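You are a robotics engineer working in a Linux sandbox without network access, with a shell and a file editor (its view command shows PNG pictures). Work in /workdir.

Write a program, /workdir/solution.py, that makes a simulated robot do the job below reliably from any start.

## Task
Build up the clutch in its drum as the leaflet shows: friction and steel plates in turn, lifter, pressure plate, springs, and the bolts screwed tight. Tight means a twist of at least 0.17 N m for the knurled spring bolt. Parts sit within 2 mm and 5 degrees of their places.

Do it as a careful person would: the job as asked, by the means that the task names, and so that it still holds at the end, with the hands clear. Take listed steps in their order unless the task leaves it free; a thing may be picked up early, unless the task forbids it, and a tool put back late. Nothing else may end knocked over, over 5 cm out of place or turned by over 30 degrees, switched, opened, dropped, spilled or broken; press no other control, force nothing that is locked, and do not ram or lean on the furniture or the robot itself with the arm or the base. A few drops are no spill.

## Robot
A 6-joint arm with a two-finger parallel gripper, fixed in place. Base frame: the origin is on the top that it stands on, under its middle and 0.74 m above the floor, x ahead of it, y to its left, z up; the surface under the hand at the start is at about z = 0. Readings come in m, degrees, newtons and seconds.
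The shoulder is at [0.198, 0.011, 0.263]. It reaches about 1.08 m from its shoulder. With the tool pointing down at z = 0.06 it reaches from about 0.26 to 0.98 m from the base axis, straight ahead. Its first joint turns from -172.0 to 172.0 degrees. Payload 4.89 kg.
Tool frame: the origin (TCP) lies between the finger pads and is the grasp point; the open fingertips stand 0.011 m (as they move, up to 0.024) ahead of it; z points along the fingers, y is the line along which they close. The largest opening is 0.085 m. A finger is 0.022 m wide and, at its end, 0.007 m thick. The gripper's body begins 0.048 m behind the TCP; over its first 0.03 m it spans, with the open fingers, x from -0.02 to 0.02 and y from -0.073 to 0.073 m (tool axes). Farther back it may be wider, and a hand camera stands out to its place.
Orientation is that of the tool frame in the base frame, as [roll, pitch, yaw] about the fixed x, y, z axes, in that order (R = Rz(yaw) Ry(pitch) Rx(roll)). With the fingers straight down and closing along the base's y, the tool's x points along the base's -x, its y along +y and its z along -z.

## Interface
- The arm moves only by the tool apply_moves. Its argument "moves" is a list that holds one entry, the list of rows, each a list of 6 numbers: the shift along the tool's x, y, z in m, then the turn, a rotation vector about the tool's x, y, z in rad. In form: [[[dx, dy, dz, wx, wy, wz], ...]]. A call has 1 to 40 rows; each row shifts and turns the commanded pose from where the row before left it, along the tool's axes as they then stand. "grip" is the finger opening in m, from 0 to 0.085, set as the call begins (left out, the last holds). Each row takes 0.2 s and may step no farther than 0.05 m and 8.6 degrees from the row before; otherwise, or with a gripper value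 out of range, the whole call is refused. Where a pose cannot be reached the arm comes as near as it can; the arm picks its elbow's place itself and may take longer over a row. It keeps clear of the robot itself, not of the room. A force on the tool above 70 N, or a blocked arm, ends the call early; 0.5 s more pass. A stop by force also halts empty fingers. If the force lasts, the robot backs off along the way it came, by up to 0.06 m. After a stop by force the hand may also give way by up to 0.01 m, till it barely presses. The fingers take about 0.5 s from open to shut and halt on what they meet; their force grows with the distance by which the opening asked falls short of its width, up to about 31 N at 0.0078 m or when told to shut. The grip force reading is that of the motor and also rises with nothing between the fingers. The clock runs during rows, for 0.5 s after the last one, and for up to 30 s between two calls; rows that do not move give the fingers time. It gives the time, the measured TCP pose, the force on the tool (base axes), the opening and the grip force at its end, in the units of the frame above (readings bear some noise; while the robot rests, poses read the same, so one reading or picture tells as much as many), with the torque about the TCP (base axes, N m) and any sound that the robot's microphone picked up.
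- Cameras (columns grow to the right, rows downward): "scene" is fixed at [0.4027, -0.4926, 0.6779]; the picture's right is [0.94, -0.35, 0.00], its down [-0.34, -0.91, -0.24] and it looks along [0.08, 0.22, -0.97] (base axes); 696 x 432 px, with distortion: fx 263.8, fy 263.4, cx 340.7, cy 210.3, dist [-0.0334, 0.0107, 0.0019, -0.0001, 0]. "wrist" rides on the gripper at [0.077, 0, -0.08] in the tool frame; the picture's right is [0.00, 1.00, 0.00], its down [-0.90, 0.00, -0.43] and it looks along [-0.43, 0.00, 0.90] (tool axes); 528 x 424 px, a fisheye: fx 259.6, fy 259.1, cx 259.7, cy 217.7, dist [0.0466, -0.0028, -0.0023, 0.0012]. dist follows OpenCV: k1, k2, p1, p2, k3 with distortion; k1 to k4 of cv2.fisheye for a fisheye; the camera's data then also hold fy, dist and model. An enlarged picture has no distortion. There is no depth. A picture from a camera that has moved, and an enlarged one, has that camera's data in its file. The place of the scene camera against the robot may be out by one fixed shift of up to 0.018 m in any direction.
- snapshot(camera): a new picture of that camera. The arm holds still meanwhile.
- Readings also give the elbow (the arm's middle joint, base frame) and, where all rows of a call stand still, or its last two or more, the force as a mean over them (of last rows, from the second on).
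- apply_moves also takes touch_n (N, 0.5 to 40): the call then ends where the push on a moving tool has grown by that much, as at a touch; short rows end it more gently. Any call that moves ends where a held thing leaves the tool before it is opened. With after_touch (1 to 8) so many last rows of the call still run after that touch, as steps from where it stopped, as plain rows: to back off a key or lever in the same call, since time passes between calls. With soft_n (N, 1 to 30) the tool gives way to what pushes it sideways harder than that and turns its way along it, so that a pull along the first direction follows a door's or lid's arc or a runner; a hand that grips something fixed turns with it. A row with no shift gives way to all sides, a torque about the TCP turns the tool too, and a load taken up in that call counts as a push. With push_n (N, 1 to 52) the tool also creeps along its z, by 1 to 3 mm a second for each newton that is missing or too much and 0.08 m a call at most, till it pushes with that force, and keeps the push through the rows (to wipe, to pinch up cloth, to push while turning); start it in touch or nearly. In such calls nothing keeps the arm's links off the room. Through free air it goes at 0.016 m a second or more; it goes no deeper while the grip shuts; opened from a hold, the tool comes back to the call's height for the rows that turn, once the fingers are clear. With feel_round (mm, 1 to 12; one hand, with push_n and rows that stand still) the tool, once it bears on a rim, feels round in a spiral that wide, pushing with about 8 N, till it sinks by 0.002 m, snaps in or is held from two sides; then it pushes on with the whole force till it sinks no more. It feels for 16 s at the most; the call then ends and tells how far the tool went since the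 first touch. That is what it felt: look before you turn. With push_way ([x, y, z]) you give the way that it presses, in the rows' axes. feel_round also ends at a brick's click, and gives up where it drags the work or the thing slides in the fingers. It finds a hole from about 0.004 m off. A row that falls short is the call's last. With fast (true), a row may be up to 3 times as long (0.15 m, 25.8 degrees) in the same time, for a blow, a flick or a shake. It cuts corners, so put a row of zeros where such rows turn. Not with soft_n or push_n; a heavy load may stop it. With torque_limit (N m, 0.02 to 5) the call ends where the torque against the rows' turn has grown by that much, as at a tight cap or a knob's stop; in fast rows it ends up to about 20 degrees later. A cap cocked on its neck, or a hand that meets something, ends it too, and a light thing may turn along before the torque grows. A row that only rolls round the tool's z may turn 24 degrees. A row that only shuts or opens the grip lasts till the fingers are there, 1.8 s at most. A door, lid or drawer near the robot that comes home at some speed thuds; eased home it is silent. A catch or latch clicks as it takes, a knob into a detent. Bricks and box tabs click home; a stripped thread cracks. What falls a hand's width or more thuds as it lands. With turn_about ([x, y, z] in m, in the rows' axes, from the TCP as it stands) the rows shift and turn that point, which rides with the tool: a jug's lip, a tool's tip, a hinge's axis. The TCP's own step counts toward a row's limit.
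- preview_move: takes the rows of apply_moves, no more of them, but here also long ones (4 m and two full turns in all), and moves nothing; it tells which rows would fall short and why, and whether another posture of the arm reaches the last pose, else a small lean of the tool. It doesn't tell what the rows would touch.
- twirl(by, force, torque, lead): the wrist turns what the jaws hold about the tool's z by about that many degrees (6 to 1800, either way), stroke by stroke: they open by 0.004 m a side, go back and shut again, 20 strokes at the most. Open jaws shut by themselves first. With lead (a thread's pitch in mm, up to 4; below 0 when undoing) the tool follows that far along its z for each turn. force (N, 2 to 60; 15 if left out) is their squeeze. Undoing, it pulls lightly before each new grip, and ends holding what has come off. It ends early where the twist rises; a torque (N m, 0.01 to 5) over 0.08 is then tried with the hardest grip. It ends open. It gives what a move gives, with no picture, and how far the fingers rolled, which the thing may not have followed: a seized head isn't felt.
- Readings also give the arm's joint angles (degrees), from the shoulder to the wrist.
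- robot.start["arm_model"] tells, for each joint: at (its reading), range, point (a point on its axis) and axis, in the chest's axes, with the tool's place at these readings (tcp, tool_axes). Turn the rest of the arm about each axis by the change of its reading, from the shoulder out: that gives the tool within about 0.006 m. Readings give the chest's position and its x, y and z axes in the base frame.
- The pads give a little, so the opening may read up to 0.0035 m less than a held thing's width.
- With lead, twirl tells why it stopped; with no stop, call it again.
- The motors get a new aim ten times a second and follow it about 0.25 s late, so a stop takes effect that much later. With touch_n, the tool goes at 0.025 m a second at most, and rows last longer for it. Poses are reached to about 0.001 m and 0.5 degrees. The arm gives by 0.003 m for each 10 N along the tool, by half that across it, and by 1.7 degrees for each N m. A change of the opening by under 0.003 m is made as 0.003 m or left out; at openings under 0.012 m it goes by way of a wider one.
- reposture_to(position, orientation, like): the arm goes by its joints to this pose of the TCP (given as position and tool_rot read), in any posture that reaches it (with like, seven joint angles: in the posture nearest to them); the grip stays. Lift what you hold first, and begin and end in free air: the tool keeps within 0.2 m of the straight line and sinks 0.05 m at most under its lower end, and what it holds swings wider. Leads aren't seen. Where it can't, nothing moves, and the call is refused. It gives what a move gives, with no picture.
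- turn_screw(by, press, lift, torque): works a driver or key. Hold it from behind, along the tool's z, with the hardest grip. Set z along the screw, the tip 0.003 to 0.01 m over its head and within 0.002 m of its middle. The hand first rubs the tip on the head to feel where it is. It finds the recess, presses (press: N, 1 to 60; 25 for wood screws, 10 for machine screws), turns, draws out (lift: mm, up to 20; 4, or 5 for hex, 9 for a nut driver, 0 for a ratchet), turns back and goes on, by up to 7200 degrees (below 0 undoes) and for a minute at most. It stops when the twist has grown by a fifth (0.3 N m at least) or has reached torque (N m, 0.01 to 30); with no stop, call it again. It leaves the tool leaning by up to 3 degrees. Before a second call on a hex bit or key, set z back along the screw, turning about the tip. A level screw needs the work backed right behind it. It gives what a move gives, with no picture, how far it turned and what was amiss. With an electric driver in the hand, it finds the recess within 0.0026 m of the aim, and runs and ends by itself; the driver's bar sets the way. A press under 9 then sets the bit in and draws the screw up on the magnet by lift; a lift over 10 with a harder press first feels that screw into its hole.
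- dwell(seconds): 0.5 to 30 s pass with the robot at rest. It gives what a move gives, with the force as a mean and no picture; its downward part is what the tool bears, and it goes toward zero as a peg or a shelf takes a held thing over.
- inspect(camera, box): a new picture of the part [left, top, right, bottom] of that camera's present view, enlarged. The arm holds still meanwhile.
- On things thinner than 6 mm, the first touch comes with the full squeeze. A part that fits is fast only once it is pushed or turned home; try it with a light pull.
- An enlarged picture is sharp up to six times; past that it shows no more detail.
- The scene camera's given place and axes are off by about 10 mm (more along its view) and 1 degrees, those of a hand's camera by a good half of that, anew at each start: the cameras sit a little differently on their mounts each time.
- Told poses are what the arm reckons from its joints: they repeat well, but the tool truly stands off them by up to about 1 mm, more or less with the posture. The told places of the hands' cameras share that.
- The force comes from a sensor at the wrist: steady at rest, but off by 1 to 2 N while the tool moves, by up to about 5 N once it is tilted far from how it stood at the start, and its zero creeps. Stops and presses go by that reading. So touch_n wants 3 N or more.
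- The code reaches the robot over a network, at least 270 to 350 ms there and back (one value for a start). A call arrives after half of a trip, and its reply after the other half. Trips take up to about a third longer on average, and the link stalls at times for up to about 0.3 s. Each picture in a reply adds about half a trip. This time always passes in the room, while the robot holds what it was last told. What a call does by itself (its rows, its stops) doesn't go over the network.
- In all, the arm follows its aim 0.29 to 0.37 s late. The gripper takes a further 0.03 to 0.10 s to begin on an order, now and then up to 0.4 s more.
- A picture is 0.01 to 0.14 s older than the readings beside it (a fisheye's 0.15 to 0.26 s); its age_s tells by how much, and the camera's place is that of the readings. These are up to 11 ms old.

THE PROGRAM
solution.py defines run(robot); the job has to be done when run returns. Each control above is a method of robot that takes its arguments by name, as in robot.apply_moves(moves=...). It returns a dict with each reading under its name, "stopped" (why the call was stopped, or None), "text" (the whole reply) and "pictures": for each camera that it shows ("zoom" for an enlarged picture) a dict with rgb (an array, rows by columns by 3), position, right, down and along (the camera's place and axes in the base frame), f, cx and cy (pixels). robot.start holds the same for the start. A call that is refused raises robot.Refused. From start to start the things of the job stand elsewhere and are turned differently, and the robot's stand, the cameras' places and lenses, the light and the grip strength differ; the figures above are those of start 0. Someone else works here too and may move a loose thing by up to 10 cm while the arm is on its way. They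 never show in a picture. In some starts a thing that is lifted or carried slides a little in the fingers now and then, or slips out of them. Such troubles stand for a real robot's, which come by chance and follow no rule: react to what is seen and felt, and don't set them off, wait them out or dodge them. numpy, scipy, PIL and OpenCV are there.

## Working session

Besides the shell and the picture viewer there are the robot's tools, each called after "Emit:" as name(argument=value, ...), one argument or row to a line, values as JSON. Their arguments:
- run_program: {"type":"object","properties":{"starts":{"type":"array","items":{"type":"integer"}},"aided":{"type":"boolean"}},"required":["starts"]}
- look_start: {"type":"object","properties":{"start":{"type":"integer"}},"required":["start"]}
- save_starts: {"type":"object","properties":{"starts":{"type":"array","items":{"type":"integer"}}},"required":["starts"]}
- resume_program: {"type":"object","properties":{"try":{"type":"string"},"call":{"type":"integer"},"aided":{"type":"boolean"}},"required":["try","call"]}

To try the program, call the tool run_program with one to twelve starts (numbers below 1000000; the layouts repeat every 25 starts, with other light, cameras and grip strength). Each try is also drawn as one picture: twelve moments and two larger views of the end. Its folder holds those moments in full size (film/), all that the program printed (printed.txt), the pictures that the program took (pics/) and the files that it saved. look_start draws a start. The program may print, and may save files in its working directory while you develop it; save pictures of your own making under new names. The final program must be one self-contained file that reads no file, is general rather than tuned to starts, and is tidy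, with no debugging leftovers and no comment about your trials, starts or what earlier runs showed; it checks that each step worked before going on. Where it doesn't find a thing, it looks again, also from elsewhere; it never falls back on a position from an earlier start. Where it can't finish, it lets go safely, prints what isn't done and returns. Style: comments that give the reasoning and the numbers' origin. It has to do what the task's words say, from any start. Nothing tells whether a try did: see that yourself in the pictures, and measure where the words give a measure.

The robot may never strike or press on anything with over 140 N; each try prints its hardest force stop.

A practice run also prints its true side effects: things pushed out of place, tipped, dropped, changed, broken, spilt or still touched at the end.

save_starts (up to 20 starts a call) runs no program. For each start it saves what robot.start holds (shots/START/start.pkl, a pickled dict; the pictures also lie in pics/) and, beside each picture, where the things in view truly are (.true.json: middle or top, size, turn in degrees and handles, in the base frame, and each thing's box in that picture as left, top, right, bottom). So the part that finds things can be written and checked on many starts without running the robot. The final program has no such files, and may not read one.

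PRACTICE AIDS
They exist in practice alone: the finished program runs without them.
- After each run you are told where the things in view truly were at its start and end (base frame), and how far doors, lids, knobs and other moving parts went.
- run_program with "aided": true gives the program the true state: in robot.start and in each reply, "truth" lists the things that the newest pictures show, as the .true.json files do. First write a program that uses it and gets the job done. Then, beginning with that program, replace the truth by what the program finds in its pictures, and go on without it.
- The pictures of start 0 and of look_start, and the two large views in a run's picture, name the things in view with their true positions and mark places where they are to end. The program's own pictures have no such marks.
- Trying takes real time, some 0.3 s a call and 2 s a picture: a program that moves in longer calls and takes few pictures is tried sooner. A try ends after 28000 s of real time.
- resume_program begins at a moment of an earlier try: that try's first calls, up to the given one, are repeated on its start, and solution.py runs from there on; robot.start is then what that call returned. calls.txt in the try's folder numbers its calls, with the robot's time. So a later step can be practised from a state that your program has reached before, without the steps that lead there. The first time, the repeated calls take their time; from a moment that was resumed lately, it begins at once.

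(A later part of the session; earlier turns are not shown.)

```bash
cd /workdir && cat src/30_view.py src/40_fit.py
```

```text
# ------------------------------------------------------------------------------------ pictures

def hand_blocks(tool, gap):
    """What the wrist camera sees of the hand: pad, back and linkage of each finger, and the body."""
    tip, half = fingertip(gap) / MM, gap / 2 / MM
    finger = [((-11.5, 11.5), (half, half + 8), (tip - 38, tip + 0.7)),
              ((-8, 8), (half + 7, half + 14.5), (tip - 38, tip - 4)),
              ((-21, 21), (half, half + 22), (-60, tip - 34)),
              ((-12, 12), (half + 13, half + 38), (-60, tip - 40))]
    return ([box(tool @ turn(z=side), *spans) for side in compass(2) for spans in finger]
            + [box(tool, (-24, 24), (-60, 60), (-75, -44))])


class View:
    """An enlarged picture, which is a plain pinhole picture, with its camera's pose."""

    def __init__(self, picture, fix=np.eye(4), hand=(), target=(0, 0, 0)):
        self.rgb = np.asarray(picture["rgb"], np.float32)
        self.f, self.centre = picture["f"], np.array([picture["cx"], picture["cy"]])
        self.told = shift(*picture["position"])
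        self.told[:3, :3] = Rotation.from_matrix(
            np.transpose([picture[axis] for axis in ("right", "down", "along")])).as_matrix()
        self.pose = self.told @ fix
        self.hand, self.target = list(hand), target
        self.layers = {}

    @property
    def eye(self):
        return self.pose[:3, 3]

    def project(self, points, pose=None):
        local = carry(inverse(self.pose if pose is None else pose), points)
        return self.f * local[..., :2] / np.maximum(local[..., 2:], MM) + self.centre

    def rays(self, pixels):
        flat = (np.asarray(pixels, float) - self.centre) / self.f
        return unit(np.concatenate([flat, np.ones_like(flat[..., :1])], -1) @ self.pose[:3, :3].T)

    def hit(self, pixels, height):
        """Where the pixels' rays meet the level plane at that height."""
        rays = self.rays(pixels)
        return self.eye + rays * (height - self.eye[2]) / np.minimum(rays[..., 2:], -1e-3)

    def grain(self, point):
        """The size of a pixel at that point; no less than 0.2 mm, the width of a worn edge."""
        return max(carry(inverse(self.pose), point)[2] / self.f, 0.2 * MM)

    def frames(self, points):
        """Which points lie within the picture."""
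        pixels = self.project(points)
        return ((pixels > 3) & (pixels < np.array(self.rgb.shape[1::-1]) - 4)).all(-1)

    def shows(self, points, solids=()):
        """Which points lie within the picture, and off the outlines of the hand and these solids."""
        clear = np.ones(self.rgb.shape[:2], np.uint8)
        for block in self.hand:
            corners = self.project(carry(block.pose, CORNERS * block.size))
            cv2.fillConvexPoly(clear, cv2.convexHull(corners.clip(-2e4, 2e4).astype(np.int32)), 0)
        shown = sample(clear, self.project(points), cv2.INTER_NEAREST, cv2.BORDER_CONSTANT) > 0
        for solid in solids:
            shown[shown] = solid.chord(points[shown], self.eye) == 0
        return shown

    def read(self, layer, points):
        """What the picture made by layer(view) shows at these points."""
        if layer not in self.layers:
            self.layers[layer] = layer(self)
        return sample(self.layers[layer], self.project(points))


def sample(image, pixels, way=cv2.INTER_LINEAR, border=cv2.BORDER_REPLICATE):
    grid = np.asarray(pixels, np.float32).clip(-3e4, 3e4)
    if grid.size == 0:
        return np.zeros(grid.shape[:-1] + image.shape[2:], image.dtype)
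    values = cv2.remap(image, grid.reshape(len(grid), -1, 2), None, way, borderMode=border)
    return values.reshape(grid.shape[:-1] + image.shape[2:])


def level_grid(centre, half, pitch):
    """A square of points on the level plane through the centre; rows run along y."""
    steps = np.arange(-round(half / pitch), round(half / pitch) + 1) * pitch
    x, y = np.meshgrid(steps, steps)
    return np.stack([x, y, 0 * x], -1) + centre


def ramp(value, low, high):
    return np.clip((value - low) / (high - low), 0, 1).astype(np.float32)


# Colours are told by ratios, which hold in any brightness. Typical values (R, G, B): wood 165, 140,
# 100; the drum's base 35, 57, 95; the linings 170, 115, 85. A small offset calms the grain in the dark.

def channels(view, offset=6):
    return np.moveaxis(view.rgb + offset, -1, 0)


def blueness(view):
    red, green, blue = channels(view)
    return ramp(blue / red, 1.25, 1.6) * ramp(blue / green, 1.12, 1.3)


def woodness(view):
    red, green, blue = channels(view)
    return ramp(red / blue, 1.16, 1.28) * ramp(green / blue, 1.08, 1.16) * ramp(red / green, 1.7, 1.45)


def brownness(view):
    red, green, blue = channels(view)
    return ramp(red / blue, 1.14, 1.26) * ramp(red / green, 2.2, 1.8) * ramp(red * blue / green ** 2, 0.88, 0.96)


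def redness(view):
    red, green, blue = channels(view)
    return ramp(red / np.maximum(green, blue), 1.7, 2.1)


def greyness(view):
    red, _, blue = channels(view)
    return ramp(red / blue, 1.35, 1.2) * ramp(blue / red, 1.6, 1.35)


def darkness(view):
    """Dark grey or black: the mats, the lifter and the stand's sockets."""
    brightness = view.rgb.mean(-1)
    return np.maximum(greyness(view) * ramp(brightness, 135, 100), ramp(brightness, 55, 35))


def paleness(view):
    return greyness(view) * ramp(view.rgb.mean(-1), 80, 115)


def yellowness(view):
    """Springs and bolt heads, with the 3 mm gaps between a spring's coils closed."""
    red, green, blue = channels(view, 12)
    size = 2 * round(2 * MM / view.grain(view.target)) + 1
    return cv2.morphologyEx(ramp(np.minimum(red, green) / blue, 1.8, 2.6), cv2.MORPH_CLOSE,
                            cv2.getStructuringElement(cv2.MORPH_ELLIPSE, (size, size)))


def even_tone(view):
    """The square root makes an edge nearly as clear in shade as in full light."""
    return np.sqrt(view.rgb + 6) / 4.5


def brass_tone(view):
    """Paints a bolt's head flat, as its knurling would be taken for its outline."""
    head = yellowness(view)[..., None]
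    return even_tone(view) * (1 - head) + head * np.float32([3, 2.6, 0.5])


def best_places(grid, postures, scores, spacing):
    """Yields (score, pose) over a grid of places, best first and at least spacing apart;
    scores(posture) rates every place for one posture."""
    best, which = np.zeros(grid.shape[:2]), np.zeros(grid.shape[:2], int)
    for index, posture in enumerate(postures):
        score = scores(posture)
        which[score > best] = index
        best = np.maximum(best, score)
    while best.max() > 0:
        at = np.unravel_index(best.argmax(), best.shape)
        yield best[at], shift(*grid[at]) @ postures[which[at]]
        best[np.linalg.norm(grid - grid[at], axis=-1) < spacing] = 0


def stencil_places(grid, stencils, half, yaws):
    """Slides stencils over maps of the bench. stencils(x, y) gives, for offsets in mm, pairs of a
    region and the map of what should be seen in it; a place scores the product of their means."""
    offsets = level_grid(np.zeros(3), half, grid[0, 1, 0] - grid[0, 0, 0]) / MM

    def scores(posture):
        x, y, _ = np.moveaxis(carry(inverse(posture), offsets), -1, 0)
        return np.prod([cv2.filter2D(evidence, -1, region.astype(np.float32) / region.sum())
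                        for region, evidence in stencils(x, y)], 0)

    return best_places(grid * [1, 1, 0], [turn(z=yaw) for yaw in yaws], scores, half)


def drum_guesses(view):
    """Likely places of the drum's blue base, 170 mm square, of which the gear leaves the corners."""
    grid = level_grid(10 * MM * UP, 1.0, 4 * MM)
    blue, wood = (view.read(colour, grid) * view.shows(grid) for colour in (blueness, woodness))
    bench = ramp(cv2.blur(wood, (70, 70)), 0, 0.3)

    def stencils(x, y):
        square, radius = np.maximum(abs(x), abs(y)), np.hypot(x, y)
        return [((square < 83) & (radius > 78), blue), (radius < 65, (1 - blue) * (1 - wood)),
                ((square > 92) & (square < 115), (1 - blue) * bench)]

    return stencil_places(grid, stencils, 0.165, compass(48)[:12])


class Camera:
    """The wrist camera: where to hold it, and its pictures."""

    # The fingertips show 13 degrees below the picture's middle, so things are best seen above it.
    GAZE = turn(x=17 * DEG)

    def __init__(self, arm):
        self.arm = arm
        picture = arm.robot.start["pictures"]["wrist"]
        self.f, self.centre = picture["f"], np.array([picture["cx"], picture["cy"]])
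        self.size = np.array(np.shape(picture["rgb"])[1::-1])
        self.told_mount = inverse(arm.pose) @ View(picture).told
        self.fix = np.eye(4)

    @property
    def mount(self):
        return self.told_mount @ self.fix

    def shoot(self, target, radius):
        """An enlarged picture of a ball round the target."""
        arm = self.arm
        local = carry(inverse(arm.pose @ self.mount), target)
        far = np.linalg.norm(local)
        # In a fisheye the distance from the picture's middle goes with the angle.
        half = np.clip(1.05 * self.f * np.arcsin(min(radius / far, 1)), 40, 175)
        middle = self.centre + self.f * np.arccos(local[2] / far) * unit(local[:2])
        middle = np.clip(middle, half, self.size - 1 - half)
        reply = arm.robot.inspect(camera="wrist", box=[int(v) for v in (*middle - half, *middle + half)])
        return View(reply["pictures"]["zoom"], self.fix, hand_blocks(arm.pose, arm.gap), target)

    def go_see(self, target, distance, solids, wish=UP, unlike=()):
        """Brings the camera to where it has a free sight of the target: near the direction wished
        for, well off the directions in unlike, and with little travel. Tells whether it could."""
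        arm, gap = self.arm, OPEN
        ways = np.array([UP] + [(turn(z=heading) @ turn(y=slope * DEG))[:3, 2]
                                for slope in (12, 24, 36, 48, 60) for heading in compass(12)])
        sight = target + ways[:, None] * np.linspace(0.03, distance, 25)[:, None]
        cost = np.arccos(np.clip(ways @ unit(wish), -1, 1))
        cost += 150 * (0.012 - room_round(np.pad(sight, ((0, 0), (0, 0), (0, 1))), solids, 0.012))
        for other in unlike:
            cost += 4 * np.maximum(40 * DEG - np.arccos(np.clip(ways @ unit(other), -1, 1)), 0)
        back = turn(y=np.pi) @ inverse(self.mount @ self.GAZE)
        farther, rolls = (1, 1.3, 1.8), compass(12)
        ends = np.array([shift(z=distance * more) @ turn(z=roll) @ back for more in farther for roll in rolls])
        poses = (np.array([along(target, way) for way in ways])[:, None] @ ends).reshape(-1, 4, 4)
        cost = (cost[:, None] + 1.5 * np.repeat(farther, len(rolls))).ravel()
        cost += 0.3 * np.arccos(-poses[:, 2, 2].clip(-1, 1))
        sides, poses = np.repeat([arm.side, -arm.side], len(poses)), np.concatenate([poses, poses])
        q = arm.kin.joints(poses, sides)
        cost = np.r_[cost, cost] + 0.12 * abs(q - arm.q).sum(1) - 0.15 * sides
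        order = np.argsort(cost)[:np.isfinite(cost).sum()]
        for batch in np.array_split(order, len(order) // 60 + 1):
            free = batch[arm.room(poses[batch], q[batch], gap, solids + [CLUTTER]) > 0.015]
            if any(arm.travel(poses[i], sides[i], solids, gap) for i in free[:3]):
                return True
        return False


# ---------------------------------------------------------------- fitting shapes to pictures

def polyline(corners, pitch=2.0, closed=False):
    """Edge points (x, y, z, direction) along a line through corners given in mm."""
    corners = np.array(list(corners) + list(corners[:closed]), float)
    rows = []
    for a, b in zip(corners, corners[1:]):
        count = max(1, round(np.linalg.norm(b - a) / pitch))
        rows += [np.r_[(a + (b - a) * (i + 0.5) / count) * MM, unit(b - a)] for i in range(count)]
    return np.array(rows)


def circle(radius, height, pitch=2.0):
    angles = compass(round(2 * np.pi * radius / pitch))
    cos, sin = np.cos(angles), np.sin(angles)
    return np.c_[radius * MM * cos, radius * MM * sin, height * MM + 0 * cos, -sin, cos, 0 * cos]


def rectangle(x, y, height, pitch):
    return polyline([(x, y, height), (-x, y, height), (-x, -y, height), (x, -y, height)], pitch, closed=True)


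def copies(edges, poses):
    return np.vstack([np.c_[carry(pose, edges[:, :3]), edges[:, 3:] @ pose[:3, :3].T] for pose in poses])


def spokes(count, radius=0.0, first=0.0):
    """Frames at even angles round z, radius mm out."""
    return [turn(z=first + angle) @ shift(radius * MM) for angle in compass(count)]


def hidden(points, eye, solids, graze=0.4 * MM):
    middle = points.sum(0) / max(len(points), 1)
    spread = np.linalg.norm(points - middle, axis=1).max(initial=0)
    sight = unit(eye - middle)
    depth = np.zeros(len(points))
    for solid in solids:
        offset = solid.pose[:3, 3] - middle
        if offset @ offset - max(offset @ sight, 0) ** 2 < (spread + solid.bound) ** 2:
            depth += solid.chord(points, eye)
    return depth > graze


class Shape:
    """What a thing looks like: its edges, the round solids (barrels) whose flanks show as edges
    too, and the solids that hide them. paint is a colour and the radii (mm) between which it shows;
    tone makes the picture that edges are sought in."""

    def __init__(self, solids, edges, barrels=(), paint=None, tone=even_tone, outline_only=False):
        self.solids, self.edges, self.barrels = solids, np.vstack(edges), barrels
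        self.paint, self.tone, self.outline_only = paint, tone, outline_only

    def at(self, pose):
        return [solid.moved(pose) for solid in self.solids]

    def seen_from(self, eye, pose):
        """The edge points that show from the eye, with the ways along and across the edge."""
        eye = carry(inverse(pose), eye)
        edges = [self.edges]
        for barrel in self.barrels:
            x, y, _ = carry(inverse(barrel.pose), eye)
            _, radius, half = barrel.size
            if np.hypot(x, y) > radius:
                count = round(half / (0.7 * MM))
                flank = np.tile([radius, 0, 0, 0, 0, 1], (count, 1))
                flank[:, 2] = half * ((2 * np.arange(count) + 1) / count - 1)
                aside = np.arccos(radius / np.hypot(x, y))
                edges.append(copies(flank, [barrel.pose @ turn(z=np.arctan2(y, x) + a) for a in (-aside, aside)]))
        edges = np.vstack(edges)
        across = np.cross(edges[:, 3:], unit(edges[:, :3] - eye))
        keep = (np.linalg.norm(across, axis=1) > 0.3) & ~hidden(edges[:, :3], eye, self.solids)
        points, ways, across = edges[keep, :3], edges[keep, 3:], unit(across[keep])
        if self.outline_only:
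            left, right = (hidden(2 * (points + side * across) - eye, eye, self.solids, 0)
                           for side in (-0.3 * MM, 0.3 * MM))
            points, ways, across = (rows[left != right] for rows in (points, ways, across))
        return carry(pose, points), ways @ pose[:3, :3].T, across @ pose[:3, :3].T


def find_edges(shape, pose, views, reach, others=()):
    """Looks across each of the shape's edge points for the three clearest edges within reach.
    Returns the points, the ways across, the pixel sizes, the offsets found and how clear each is."""
    found = []
    for view in views:
        points, ways, across = shape.seen_from(view.eye, pose)
        keep = view.frames(points) & ~hidden(points, view.eye, view.hand + list(others))
        points, ways, across = points[keep], ways[keep], across[keep]
        grain = view.grain(points.sum(0) / max(len(points), 1))
        count = max(round(2 * reach / grain), 4) + 3
        steps = np.arange(-count, count + 1) * grain / 2
        strip = (points[:, None, None] + across[:, None, None] * steps[:, None, None]
                 + ways[:, None, None] * grain * np.array([-1.0, 0.0, 1.0])[:, None])
        profile = np.atleast_3d(view.read(shape.tone, strip).mean(2))
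        slope = np.linalg.norm(profile[:, 4:] - profile[:, :-4], axis=-1)
        before, middle, after = slope[:, :-2], slope[:, 1:-1], slope[:, 2:]
        peaks = middle * ((middle > before) & (middle >= after))
        # Each peak's place is the top of a parabola through it and its neighbours.
        between = (after - before) / np.maximum(2 * (2 * middle - before - after), 1e-6)
        offsets = steps[3:-3] + between.clip(-0.5, 0.5) * grain / 2
        clear = ramp(peaks, 0.04, 0.2) * np.sqrt(peaks / (peaks.max(1, keepdims=True) + 1e-6))
        best = np.argsort(-peaks, axis=1)[:, :3]
        found.append((points, across, np.full(len(points), grain),
                      np.take_along_axis(offsets, best, 1), np.take_along_axis(clear, best, 1)))
    return [np.concatenate(column) for column in zip(*found)]


def support(shape, pose, views, others=(), slack=0.4 * MM):
    """The share of the shape's edges that the pictures show where this pose puts them."""
    _, _, grain, offsets, clear = find_edges(shape, pose, views, 2.5 * slack, others)
    near = ramp(abs(offsets) / np.maximum(slack, 0.8 * grain[:, None]), 1.5, 0.5)
    return (clear * near).max(1).sum() / max(len(grain), 20)


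def fit(shape, pose, views, reach=3 * MM, give=(10, 10, 10, 20, 20, 20), others=()):
    """Refines a pose till the shape's edges lie on those in the pictures. give is how far (mm,
    degrees; base axes) the pose may be off; it holds back whatever the pictures do not settle.
    A single descent easily locks onto a neighbouring edge, so many are run side by side."""
    guess, chance = pose, np.random.default_rng(0)
    stiffness = np.diag(1 / (np.array(give) * np.repeat([MM, DEG], 3)) ** 2)
    for near, descents in ((reach, 48), (reach / 2, 12), (0.5 * MM, 1)):
        points, across, grain, offsets, clear = find_edges(shape, pose, views, 1.3 * near, others)
        if len(points) < 10:
            break
        slopes = np.c_[across, np.cross(points - pose[:3, 3], across)]
        drift = np.r_[pose[:3, 3] - guess[:3, 3], rotvec(pose @ inverse(guess))]
        spread = np.linalg.cholesky(np.linalg.inv(slopes.T @ slopes * 16 / (len(points) * near ** 2) + stiffness))
        steps = np.vstack([np.zeros(6), chance.normal(size=(descents - 1, 6)) @ spread.T])
        for width in np.geomspace(near, 0.5 * MM, 7):
            width = np.maximum(width, grain)
            likely = clear / (1 + ((offsets - (steps @ slopes.T)[..., None]) / width[:, None]) ** 2) ** 2
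            chosen = offsets[np.arange(len(points)), likely.argmax(-1)]
            pull = slopes.T * (likely.max(-1) / width ** 2)[:, None]
            steps = np.linalg.solve(pull @ slopes + stiffness,
                                    pull @ chosen[..., None] - (stiffness @ drift)[:, None])[..., 0]
        step = steps[(likely.max(-1).sum(-1) - (steps + drift) ** 2 @ stiffness.diagonal()).argmax()]
        pose = shift(*pose[:3, 3] + step[:3]) @ turn(*step[3:]) @ shift(*-pose[:3, 3]) @ pose
    return pose


def ring_mean(evidence, inner, outer, pitch):
    radius = np.linalg.norm(level_grid(np.zeros(3), outer * MM, pitch), axis=-1) / MM
    ring = ((radius >= inner) & (radius <= outer)).astype(np.float32)
    return cv2.filter2D(evidence, -1, ring / ring.sum())


def spots(shape, view, solids):
    """Yields (score, point) where the picture shows a patch of the shape's colour and size."""
    colour, inner, outer = shape.paint
    pitch = (1.5 + outer / 40) * MM
    grid = level_grid(view.target, 0.4, pitch)
    shown, paint = view.shows(grid, solids), view.read(colour, grid)
    patch, other = np.float32(paint * shown), np.float32(np.where(shown, 1 - paint, 0.4))
    score = ring_mean(patch, inner, outer, pitch) * ring_mean(other, outer + 10, outer + 17, pitch) ** 2
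    for value, pose in best_places(grid, [np.eye(4)], lambda _: score * (score > 0.25), (outer + 10) * MM):
        yield value, pose[:3, 3]


def slider(shape, view, centre, half, pitch):
    """Makes a function that slides the shape, in given postures, over the level plane through the
    centre, and yields (score, pose), best first. The score tells how well the edges' directions
    agree, whatever their contrast, and whether the shape's colour is where it should be."""
    grid = level_grid(centre, half + np.linalg.norm(shape.edges[:, :3], axis=1).max(), pitch)
    fine = view.read(shape.tone, grid[:, :, None] + CORNERS[::2] * [pitch / 4, pitch / 4, 0]).mean(2)
    down, right = np.gradient(np.atleast_3d(cv2.GaussianBlur(fine, (0, 0), 0.6)), axis=(0, 1))
    # Squaring a gradient as a complex number makes dark-to-light and light-to-dark the same.
    field = ((right + 1j * down) ** 2).sum(-1)
    field *= view.shows(grid) / (ndimage.maximum_filter(abs(field), 5) + 0.08 ** 2)
    field = [cv2.GaussianBlur(part.astype(np.float32), (0, 0), 0.8) for part in (field.real, field.imag)]
    weight = 1.0 * (abs(grid - centre).max(-1) <= half)
    if shape.paint is not None:
        colour, inner, outer = shape.paint
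        weight *= ramp(ring_mean(view.read(colour, grid), inner, outer, pitch), 0.15, 0.6)

    def scores(posture):
        points, ways, _ = shape.seen_from(view.eye, shift(*centre) @ posture)
        spots, ahead = (view.hit(view.project(at), centre[2]) for at in (points, points + 0.1 * MM * ways))
        normals = -(unit(ahead - spots) @ [1, 1j, 0]) ** 2
        cells = np.rint((spots - centre)[:, :2] / pitch).astype(int)
        size = abs(cells).max()
        stencil = np.zeros((2 * size + 1,) * 2, np.complex64)
        np.add.at(stencil, (cells[:, 1] + size, cells[:, 0] + size), normals / len(normals))
        return sum(cv2.filter2D(part, -1, kernel, borderType=cv2.BORDER_CONSTANT)
                   for part, kernel in zip(field, (stencil.real, stencil.imag))) * weight

    return lambda postures: best_places(grid, postures, scores, 0.025)


def outlines(shape, postures, view, solids):
    """Yields (score, point) where the picture shows the shape's outline: for a dark part on a dark mat."""
    for tile in level_grid(view.target, 0.24, 0.12).reshape(-1, 3):
        if view.frames(tile + 0.04 * CORNERS * [1, 1, 0]).any():
            for value, pose in itertools.islice(slider(shape, view, tile, 0.06, MM)(postures), 3):
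                if view.shows(pose[None, :3, 3], solids)[0]:
                    yield value, pose[:3, 3]


def locate(shape, postures, views, centre, half, pitch):
    """The best pose near the centre, from two views, as (support, pose). In each posture the best
    places in the two pictures are joined up by crossing their rays."""
    sliders = [slider(shape, view, centre, half, pitch) for view in views]
    eyes = np.array([view.eye for view in views])
    guesses = []
    for posture in postures:
        places = [next(slide([posture]), (0, shift(*centre))) for slide in sliders]
        rays = unit([pose[:3, 3] for _, pose in places] - eyes)
        off_ray = np.eye(3) - rays[:, :, None] * rays[:, None]
        point = np.linalg.lstsq(np.vstack(off_ray), (off_ray @ eyes[..., None]).ravel(), rcond=None)[0]
        miss = np.linalg.norm(off_ray[0] @ (point - eyes[0]))
        guesses.append((places[0][0] * places[1][0] / (1 + (miss / (3 * MM)) ** 2), shift(*point) @ posture))
    poses = [fit(shape, pose, views) for _, pose in sorted(guesses, key=lambda guess: -guess[0])[:5]]
    return max(((support(shape, pose, views), pose) for pose in poses), key=lambda place: place[0])
```

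```bash
cd /workdir && cat src/50_things.py; grep -n -i -B6 -A6 "70 N\|above" runs/028_start4/log.txt | cut -c1-220 | head -60
```

```text
# ---------------------------------------------------------------------------------- the things

POSTS = spokes(3, 30)
POST_TOP, SHAFT_TOP, BASKET_TOP = 63.4, 51.5, 72.0


def drum_shape():
    """Base, gear, basket of eight two-faced fingers, hub, nut, hollow shaft and three posts."""
    solids = ([box(np.eye(4), (-85, 85), (-85, 85), (0, 8)), tube(np.eye(4), 75, 17, 30),
               tube(np.eye(4), 68, 8, 37), tube(np.eye(4), 47, 37, 57.4, bore=42.7),
               tube(np.eye(4), 13, 37, 44), tube(np.eye(4), 9.3, 37, SHAFT_TOP, bore=5)]
              + [tube(post, 5, 37, POST_TOP) for post in POSTS]
              + [tube(corner, 7.5, 8, 13) for corner in spokes(4, 104.6, 45 * DEG)]
              + [box(face, (64.3, 68.2), (-9.2, 9.2), (30, BASKET_TOP - 0.5))
                 for first in (-14.5, 14.5) for face in spokes(8, first=first * DEG)])
    finger = [polyline([(68.1, 10.3, BASKET_TOP), (63.9, 26.5, BASKET_TOP), (55.4, 40.9, BASKET_TOP)], 4),
              polyline([(65.2, 9.5, BASKET_TOP), (61.1, 25.3, BASKET_TOP), (52.8, 39.4, BASKET_TOP)], 4)]
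    nut = [corner[:3, 3] / MM + 44 * UP for corner in spokes(6, 15.2)]
    return Shape(solids, [rectangle(85, 85, 8, 4), copies(np.vstack(finger), spokes(8)),
                          polyline(nut, 2.5, closed=True), circle(9.3, SHAFT_TOP), circle(42.7, 57.4, 8),
                          copies(circle(2.95, POST_TOP, 1.2), POSTS)])


def friction_shape():
    """A ring with 24 linings and 8 tabs. Its frame, like the steel plate's, lies in its middle."""
    tab = polyline([(62, -6.5, 1.5), (68.5, -6.5, 1.5), (68.5, 6.5, 1.5), (62, 6.5, 1.5)])
    groove = np.vstack([polyline([(50, y, 1.75), (61, y, 1.75)], 3) for y in (-1, 1)])
    return Shape([tube(np.eye(4), 62, -1.75, 1.5, bore=49)]
                 + [box(spoke, (61, 68.5), (-6.5, 6.5), (-1.5, 1.5)) for spoke in spokes(8)],
                 [circle(49, 1.5, 4), circle(62.2, 1.5, 4), copies(np.vstack([tab, groove]), spokes(8))],
                 paint=(brownness, 50, 61))


def steel_shape():
    """A ring with 8 teeth inside."""
    tooth = polyline([(48.2, -5.2, 1), (45.5, -5.2, 1), (45.5, 5.2, 1), (48.2, 5.2, 1)], 1)
    bore = circle(48.5, 1, 4)
    between_teeth = abs(wrap(np.arctan2(bore[:, 1], bore[:, 0]), 45 * DEG)) > 7 * DEG
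    return Shape([tube(np.eye(4), 62, -1, 1, bore=48.5)]
                 + [box(spoke, (45.5, 49), (-5.2, 5.2), (-1, 1)) for spoke in spokes(8)],
                 [circle(62, 1, 4), bore[between_teeth], copies(tooth, spokes(8))], paint=(paleness, 50, 61))


def pressure_shape():
    """A disc that stands on three cups, with three ribs and a boss that holds a white bearing.
    Its frame lies in the disc's upper face, with a cup on its x."""
    body = [tube(np.eye(4), 61, -6.8, -0.4), tube(np.eye(4), 12.3, 0, 15)]
    rib = np.vstack([polyline([(20, y, 6.5), (44, y, 1.5)], 4) for y in (-1.2, 1.2)])
    return Shape(body + [tube(cup, 11, -17, -6) for cup in POSTS],
                 [circle(61.2, -0.4, 4), circle(61, -6.8, 4), circle(6.4, 16, 1.2), circle(11.1, 16.2, 1.5),
                  copies(circle(9.8, 0, 1.5), POSTS), copies(rib, spokes(3, first=np.pi))],
                 paint=(redness, 42, 58))


def turned_shape(profile, **looks):
    """A round part, from its profile: (radius, height) of each rim, from the bottom up."""
    steps = [(a, b) for a, b in zip(profile, profile[1:]) if a[1] < b[1]]
    solids = [tube(np.eye(4), min(a[0], b[0]), a[1], b[1]) for a, b in steps]
    barrels = [solid for solid, (a, b) in zip(solids, steps) if a[0] == b[0]]
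    return Shape(solids, [circle(*rim, 1.6) for rim in profile], barrels, **looks)


DRUM = drum_shape()
FRICTION_SHAPE, STEEL_SHAPE, PRESSURE_SHAPE = friction_shape(), steel_shape(), pressure_shape()
LIFTER_SHAPE = turned_shape([(3, -12.7), (4, -11.5), (4, -1.8), (10.4, -1.8), (10.4, 1.8), (5.9, 2.1), (5.9, 13.3),
                             (5, 14.4)], paint=(darkness, 0, 6))
SPRING_SHAPE = turned_shape([(8.25, -15), (8.25, 15)], paint=(yellowness, 0, 8), tone=yellowness, outline_only=True)
BOLT_SHAPE = turned_shape([(2, -27), (2.85, -25.7), (2.85, -6), (11.4, -6), (12, -5.4), (12, 4.8), (10.7, 6)],
                          paint=(yellowness, 0, 8), tone=brass_tone, outline_only=True)


def any_way(most=180):
    """Postures with the z axis all round, 15 degrees apart, up to that far from upright."""
    return [turn(z=heading) @ turn(y=tilt * DEG) for tilt in range(0, most + 1, 15)
            for heading in compass(max(1, round(24 * np.sin(tilt * DEG))))]


def sight_drum(view, guess):
    """The drum's pose from one picture alone, with its support. The drum is tall, so its look
    changes with the place: the search is repeated from where it led."""
    pose = guess
    for half in (0.04, 0.012, 0.006):
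        postures = [turn(z=yaw_of(pose) + angle * DEG) for angle in range(-9, 10, 3)]
        pose = max((next(slider(DRUM, view, pose[:3, 3] + lift * half * UP, half, 1.5 * MM)(postures), (0, pose))
                    for lift in (-0.3, 0, 0.3)), key=lambda place: place[0])[1]
    # Base and basket look the same after a quarter turn; the posts do not.
    poses = [fit(DRUM, pose @ quarter, [view], 4 * MM, (5, 5, 10, 1, 1, 3)) for quarter in spokes(4)]
    return max(((support(DRUM, pose, [view]), pose) for pose in poses), key=lambda place: place[0])


def calibrate(sightings):
    """From pairs of a view and the drum's pose in it: the one drum pose, and the camera's offset
    from its told place on the mount, that explain them all."""
    marks = DRUM.edges[::12, :3]
    first = level(sightings[0][1])

    def unpack(x):
        return shift(*x[:3] * MM) @ first @ turn(z=x[3] * DEG), shift(*x[4:7] * MM) @ turn(*x[7:] * DEG)

    def misses(x):
        drum, fix = unpack(x)
        seen = [(view.project(carry(drum, marks), view.told @ fix) - view.project(carry(pose, marks))).ravel()
                for view, pose in sightings]
        # The drum stands on the bench; the mount is stated to be off by some 6 mm and 0.6 degrees.
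        return np.concatenate(seen + [[drum[2, 3] / (0.3 * MM)], x[4:7] / 6, x[7:] / 0.6])

    return unpack(least_squares(misses, np.zeros(10), loss="soft_l1", f_scale=2.0).x)


class Fixture(Shape):
    """A thing that stays where it is. marks(x, y) tells, for offsets in mm, which regions of the
    bench should show a colour (True) and which should not (False) where it stands."""

    def __init__(self, name, solids, edges, marks, barrels=(), ribs=()):
        super().__init__(solids, edges, barrels)
        self.name, self.marks, self.ribs = name, marks, ribs

    def find(self, views, centre, solids):
        """Its best pose in pictures that each show some of the bench, as (support, pose)."""
        grid = level_grid(centre + 10 * MM * UP, 0.72, 4 * MM)
        # A place is read mostly from the picture that saw it from nearest by.
        weights = [view.shows(grid, solids) / np.linalg.norm(grid - view.eye, axis=-1) ** 12 for view in views]
        maps = {}

        def stencils(x, y):
            for region, colour, wanted in self.marks(x, y):
                if colour not in maps:
                    total = sum(weight * view.read(colour, grid) for weight, view in zip(weights, views))
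                    maps[colour] = [np.float32((share + 0.15) / (sum(weights) + 1))
                                    for share in (sum(weights) - total, total)]
                yield region, maps[colour][wanted]

        half = np.linalg.norm(self.edges[:, :2], axis=1).max() + 0.04
        poses = [fit(self, pose @ quarter, views, 10 * MM, (15, 15, 0.2, 0.1, 0.1, 4), solids)
                 for _, pose in itertools.islice(stencil_places(grid, stencils, half, compass(90)), 2)
                 for quarter in spokes(4)[:2 if self.ribs else 1]]
        return max(((support(self, pose, views, solids, MM), level(pose)) for pose in poses),
                   key=lambda place: place[0])


def leaflet_fixture():
    """A sheet 420 mm wide that leans back by 28 degrees; its frame lies in the middle of its foot,
    with y to the back."""
    sheet = shift(z=2 * MM) @ turn(x=62 * DEG)
    solids = [box(sheet, (-210, 210), (0, 302), (-150, 3))]
    edges = copies(polyline([(-210, 120, 3), (-210, 0, 3), (210, 0, 3), (210, 120, 3)], 8), [sheet])

    def marks(x, y):
        return [((abs(x) < 205) & (y > 2) & (y < 14), paleness, True),
                ((abs(x) < 205) & (y > 2) & (y < 90), woodness, False),
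                ((abs(x) < 205) & (y > -25) & (y < -5), woodness, True),
                ((abs(x) > 222) & (abs(x) < 260) & (y > -10) & (y < 14), paleness, False)]

    return Fixture("leaflet", solids, [edges], marks)


def stand_fixture():
    """A wooden board with four black sockets and three steel pegs."""
    sockets = [shift(x * MM, -25 * MM) for x in (-90, -30, 30, 90)]
    pegs = [shift(x * MM, 28 * MM) for x in (-60, 0, 60)]
    barrels = [tube(socket, 8.4, 8, 30) for socket in sockets] + [tube(peg, 3.6, 8, 16) for peg in pegs]
    edges = [rectangle(120, 50, 8, 8), copies(circle(8.4, 30), sockets), copies(circle(3.6, 16), pegs)]

    def marks(x, y):
        socket, peg = (np.min([np.hypot(x - at[0, 3] / MM, y - at[1, 3] / MM) for at in row], 0)
                       for row in (sockets, pegs))
        return [(socket < 7, darkness, True), (peg < 4, woodness, False), (peg < 4, darkness, False),
                ((peg > 8) & (peg < 20), woodness, True), ((socket > 18) & (socket < 30), woodness, True),
                ((socket > 18) & (socket < 30), darkness, False)]

    return Fixture("stand", [box(np.eye(4), (-120, 120), (-50, 50), (0, 8))] + barrels, edges, marks, barrels)


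def mat_fixture(length, width, ribs):
    """A dark mat (half sizes) with pairs of ribs along its x, on which the plates lie."""
    solids = ([box(np.eye(4), (-length, length), (-width, width), (0, 6))]
              + [box(np.eye(4), (3 - length, length - 3), (y - 2.5, y + 2.5), (6, 14)) for y in ribs])
    edges = [rectangle(length, width, 6, 8), copies(rectangle(length - 3, 2.5, 14, 12), [shift(y=y * MM) for y in ribs])]

    def marks(x, y):
        beyond = np.maximum(abs(x) - length, abs(y) - width)
        sides = [side & (beyond > 4) & (beyond < 20) for side in (x > length, x < -length, y > width, y < -width)]
        return ([((beyond > -14) & (beyond < -2), darkness, True), (beyond < 0, darkness, True)]
                + [(side, woodness, True) for side in sides])

    return Fixture("mat", solids, edges, marks, ribs=ribs)


LEAFLET, STAND = leaflet_fixture(), stand_fixture()
LOW_FIXTURES = [mat_fixture(166.5, 161.5, (-115, -53, 53, 115)), mat_fixture(81.5, 77.5, (-31, 31)), STAND]
# In the leaflet's frame: the back strip of the bench, where cans stand, and the wall.
BACKGROUND = [box(np.eye(4), (-3000, 3000), (80, 200), (0, 230)), box(np.eye(4), (-3000, 3000), (160, 900), (0, 2000))]
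```

```bash
cd /workdir && cat runs/028_start4/printed.txt | head -20; grep -n "F \[" runs/028_start4/log.txt | awk -F"gap" '{if (length($2)>9) print}' | cut -c1-220 | head; grep -n "!" runs/028_start4/log.txt | grep -v "get hold" | head; head -5 runs/028_start4/calls.txt; ls runs/028_start4 runs
```

```text
steel plate: the fingers did not get hold of it
steel plate: the fingers did not get hold of it
steel plate: the fingers did not get hold of it
steel plate: the fingers did not get hold of it
steel plate: the fingers did not get hold of it
steel plate: the fingers did not get hold of it
steel plate: the fingers did not get hold of it
steel plate: the fingers did not get hold of it
steel plate: the fingers did not get hold of it
steel plate: the fingers did not get hold of it
steel plate: the fingers did not get hold of it
steel plate: the fingers did not get hold of it
Stopped: gave up on a steel plate. Not done: fit a steel plate, fit a friction plate, fit a steel plate, fit a friction plate, fit a lifter, fit a pressure plate, fit a spring, fit a spring, fit a spring, fit a bolt, fit a bolt, fit a bolt, tighten a bolt, tighten a bolt, tighten a bolt.
calls 337 pics 89 t 787.9 cpu 117 missing ['steel plate'] fixtures 3
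257:743 c317 p85    . apply_moves {'grip': 0.07} [348.2 206.2  26.3] F [-0.6, -0.6, 0.5] Tz 0.0 gap 70.0 stopped in row 1: the force on the tool passed its 
1 1.5 s apply_moves
2 1.8 s inspect
3 7.5 s apply_moves
4 7.8 s inspect
5 8.2 s inspect
runs:
002_start1
004_start13
005_start9
006_start9
007_start9
008_start9
009_start9
010_start9
011_start9
012_start9
013_start9
014_start9
015_start9
016_start9
017_start9
018_start9
019_start9
020_start9
021_start9
022_start9
023_start4
024_start0
024_start10
024_start12
024_start13
024_start15
024_start16
024_start18
024_start22
024_start23
024_start3
024_start5
024_start8
025_start8
026_start8
028_start3
028_start4

runs/028_start4:
L.pkl
calls.txt
film
film.png
log.txt
pics
printed.txt
solution.py
```

```bash
cd /workdir && sed -n 245,272p runs/028_start4/log.txt | cut -c1-230; grep "'grip': 0.085" runs/028_start4/log.txt | cut -c1-150; grep "examine \[steel" runs/028_start4/log.txt | cut -c1-170
```

```text
717 c304 p84   plan steel plate(230.0 85.9 14.7 y10 t0){err [ 1.   0.9 -0.3] y-35 t0} -> Move(1.0 w77 g0.0 <1.0 lean0 cam-0.0 s-1 way1.0> <0.0 lean0 cam-0.0 s1 way1.0>)
717 c304 p84   plan steel plate(347.9 207.0 14.7 y32 t0){err [-0.1  1.  -0.3] y-13 t0} -> Move(0.3 w77 g0.0 <0.3 lean0 cam-0.0 s1 way1.0> <0.0 lean0 cam-0.0 s1 way1.0>)
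717 c304 p84 > lay_aside steel plate(347.9 207.0 14.7 y32 t0){err [-0.1  1.  -0.3] y-13 t0} -0.4128
717 c304 p84   lay_aside -> False
717 c304 p84 > take steel plate(347.9 207.0 14.7 y32 t0){err [-0.1  1.  -0.3] y-13 t0} Move(0.3 w77 g0.0 <0.3 lean0 cam-0.0 s1 way1.0> <0.0 lean0 cam-0.0 s1 way1.0>)
722 c306 p85     confirm 0.98 0.7 0.3
722 c306 p85   confirm steel plate(347.9 207.0 14.7 y32 t0){err [-0.1  1.  -0.3] y-13 t0} -> True
727 c307 p85    . apply_moves  [348.6 207.   33.8] F [-1.0, -0.5, 0.8] Tz 0.01 gap 60.5  
736 c313 p85    . apply_moves  [348.3 206.2  26.2] F [-1.6, -0.6, 0.3] Tz 0.0 gap 60.5  
738 c314 p85    . apply_moves {'grip': 0.07} [348.2 206.2  26.3] F [-0.8, -0.5, -0.2] Tz 0.01 gap 70.3  
740 c315 p85    . apply_moves {'grip': 0.076} [348.2 206.2  26.3] F [-1.0, -0.7, -0.2] Tz 0.0 gap 76.4  
742 c316 p85    . apply_moves {'grip': 0.085} [348.2 206.2  26.1] F [-1.0, -0.6, -0.8] Tz 0.0 gap 85.7  
743 c317 p85    . apply_moves {'grip': 0.07} [348.2 206.2  26.3] F [-0.6, -0.6, 0.5] Tz 0.0 gap 70.0 stopped in row 1: the force on the tool passed its 
743 c317 p85 ! take Trouble the fingers did not get hold of it
743 c317 p85 ! fit_part Trouble the fingers did not get hold of it
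743 c317 p85 > recover
747 c318 p85    . apply_moves  [347.9 206.7  70.7] F [-0.7, -1.0, 0.0] Tz -0.05 gap 70.0  
747 c318 p85 > find_again steel plate [348.3 206.3  14.6]
753 c322 p87   examine [steel plate] [348.3 206.3  14.6] -> steel plate(348.0 206.5 14.8 y32 t0){err [ 0.   0.5 -0.2] y-13 t0}
753 c322 p87 > fit_part [steel plate,(573.7 -133.4 44.4 y45 t0),0.0724,0.0634]
753 c322 p87   plan steel plate(230.0 85.9 14.7 y10 t0){err [ 1.   0.9 -0.3] y-35 t0} -> Move(1.0 w77 g0.0 <1.0 lean0 cam-0.0 s-1 way1.0> <0.0 lean0 cam-0.0 s1 way1.0>)
753 c322 p87   plan steel plate(348.0 206.5 14.8 y32 t0){err [ 0.   0.5 -0.2] y-13 t0} -> Move(0.3 w77 g0.0 <0.3 lean0 cam-0.0 s1 way1.0> <0.0 lean0 cam-0.0 s1 way1.0>)
753 c322 p87 > lay_aside steel plate(348.0 206.5 14.8 y32 t0){err [ 0.   0.5 -0.2] y-13 t0} -0.4118
753 c322 p87   lay_aside -> False
753 c322 p87 > take steel plate(348.0 206.5 14.8 y32 t0){err [ 0.   0.5 -0.2] y-13 t0} Move(0.3 w77 g0.0 <0.3 lean0 cam-0.0 s1 way1.0> <0.0 lean0 cam-0.0 s1 way1.0>)
758 c324 p88     confirm 0.98 0.6 0.4
758 c324 p88   confirm steel plate(348.0 206.5 14.8 y32 t0){err [ 0.   0.5 -0.2] y-13 t0} -> True
762 c325 p88    . apply_moves  [348.2 206.3  34. ] F [-0.8, -0.6, 0.5] Tz 0.02 gap 59.9  
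322 c109 p50    . apply_moves {'grip': 0.085} [469.   82.2  25.3] F [-0.2, 0.1, -0.1] Tz 0.0 gap 84.8  
383 c139 p55    . apply_moves {'grip': 0.085} [350.1 203.6  26.5] F [-0.1, -0.2, -1.1] Tz 0.03 gap 85.7  
419 c157 p58    . apply_moves {'grip': 0.085} [350.3 203.4  26.1] F [-0.7, 0.2, -0.5] Tz 0.03 gap 85.7  
455 c175 p61    . apply_moves {'grip': 0.085} [349.9 204.1  26.2] F [0.0, -0.3, -0.4] Tz 0.03 gap 85.7  
486 c189 p64    . apply_moves {'grip': 0.085} [349.6 204.1  26.4] F [-0.9, -0.7, -0.3] Tz 0.01 gap 85.7  
522 c207 p67    . apply_moves {'grip': 0.085} [349.9 204.6  27.1] F [-0.5, -0.3, -0.2] Tz 0.02 gap 85.1  
559 c225 p70    . apply_moves {'grip': 0.085} [348.5 206.2  26.1] F [-0.7, -0.6, -0.7] Tz 0.03 gap 85.7  
595 c243 p73    . apply_moves {'grip': 0.085} [348.  206.2  26. ] F [-1.0, -0.5, -0.3] Tz -0.01 gap 85.7  
632 c261 p76    . apply_moves {'grip': 0.085} [348.2 207.1  25.8] F [-0.8, -0.5, 0.0] Tz -0.01 gap 85.7  
668 c279 p79    . apply_moves {'grip': 0.085} [347.5 207.1  27.2] F [-0.7, -0.2, 0.0] Tz 0.02 gap 85.1  
706 c298 p82    . apply_moves {'grip': 0.085} [348.1 206.6  26.1] F [-0.8, -0.6, -0.2] Tz 0.01 gap 85.7  
742 c316 p85    . apply_moves {'grip': 0.085} [348.2 206.2  26.1] F [-1.0, -0.6, -0.8] Tz 0.0 gap 85.7  
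777 c334 p88    . apply_moves {'grip': 0.085} [348.7 207.   26.1] F [-1.1, -0.7, -0.5] Tz 0.02 gap 85.7  
158 c60 p31   examine [steel plate] [350.3 202.5  15.1] -> steel plate(349.8 203.4 14.6 y32 t0){err [-0.2  0.4 -0.4] y-13 t0}
167 c64 p33   examine [steel plate] [229.7  87.2  15.1] -> steel plate(230.0 85.9 14.7 y10 t0){err [ 1.   0.9 -0.3] y-35 t0}
394 c145 p57   examine [steel plate] [349.8 203.4  14.4] -> steel plate(349.8 203.8 14.6 y32 t0){err [ 0.8  0.8 -0.4] y-13 t0}
431 c163 p60   examine [steel plate] [350.2 203.4  14.3] -> steel plate(349.9 203.7 14.7 y32 t0){err [ 0.9  0.7 -0.3] y-13 t0}
467 c181 p63   examine [steel plate] [349.7 204.   14.4] -> steel plate(349.6 204.2 14.7 y32 t0){err [ 0.6  1.2 -0.3] y-13 t0}
498 c195 p66   examine [steel plate] [349.5 204.   14.5] -> steel plate(349.4 204.4 14.8 y32 t0){err [ 0.4  0.4 -0.2] y-13 t0}
534 c213 p69   examine [steel plate] [349.4 204.2  14.7] -> steel plate(348.2 206.2 14.7 y32 t0){err [ 0.2  1.2 -0.3] y-13 t0}
571 c231 p72   examine [steel plate] [348.2 206.1  14.4] -> steel plate(348.3 206.3 14.7 y32 t0){err [ 0.3  0.3 -0.3] y-13 t0}
607 c249 p75   examine [steel plate] [348.4 206.4  14.5] -> steel plate(347.8 206.7 14.6 y32 t0){err [-0.2  0.7 -0.4] y-13 t0}
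644 c267 p78   examine [steel plate] [347.9 206.9  14.8] -> steel plate(347.4 207.5 14.8 y32 t0){err [ 0.4  0.5 -0.2] y-13 t0}
680 c285 p81   examine [steel plate] [347.7 207.2  15. ] -> steel plate(348.0 206.5 14.7 y32 t0){err [-0.   0.5 -0.3] y-13 t0}
717 c304 p84   examine [steel plate] [348.  206.5  14.4] -> steel plate(347.9 207.0 14.7 y32 t0){err [-0.1  1.  -0.3] y-13 t0}
753 c322 p87   examine [steel plate] [348.3 206.3  14.6] -> steel plate(348.0 206.5 14.8 y32 t0){err [ 0.   0.5 -0.2] y-13 t0}
```

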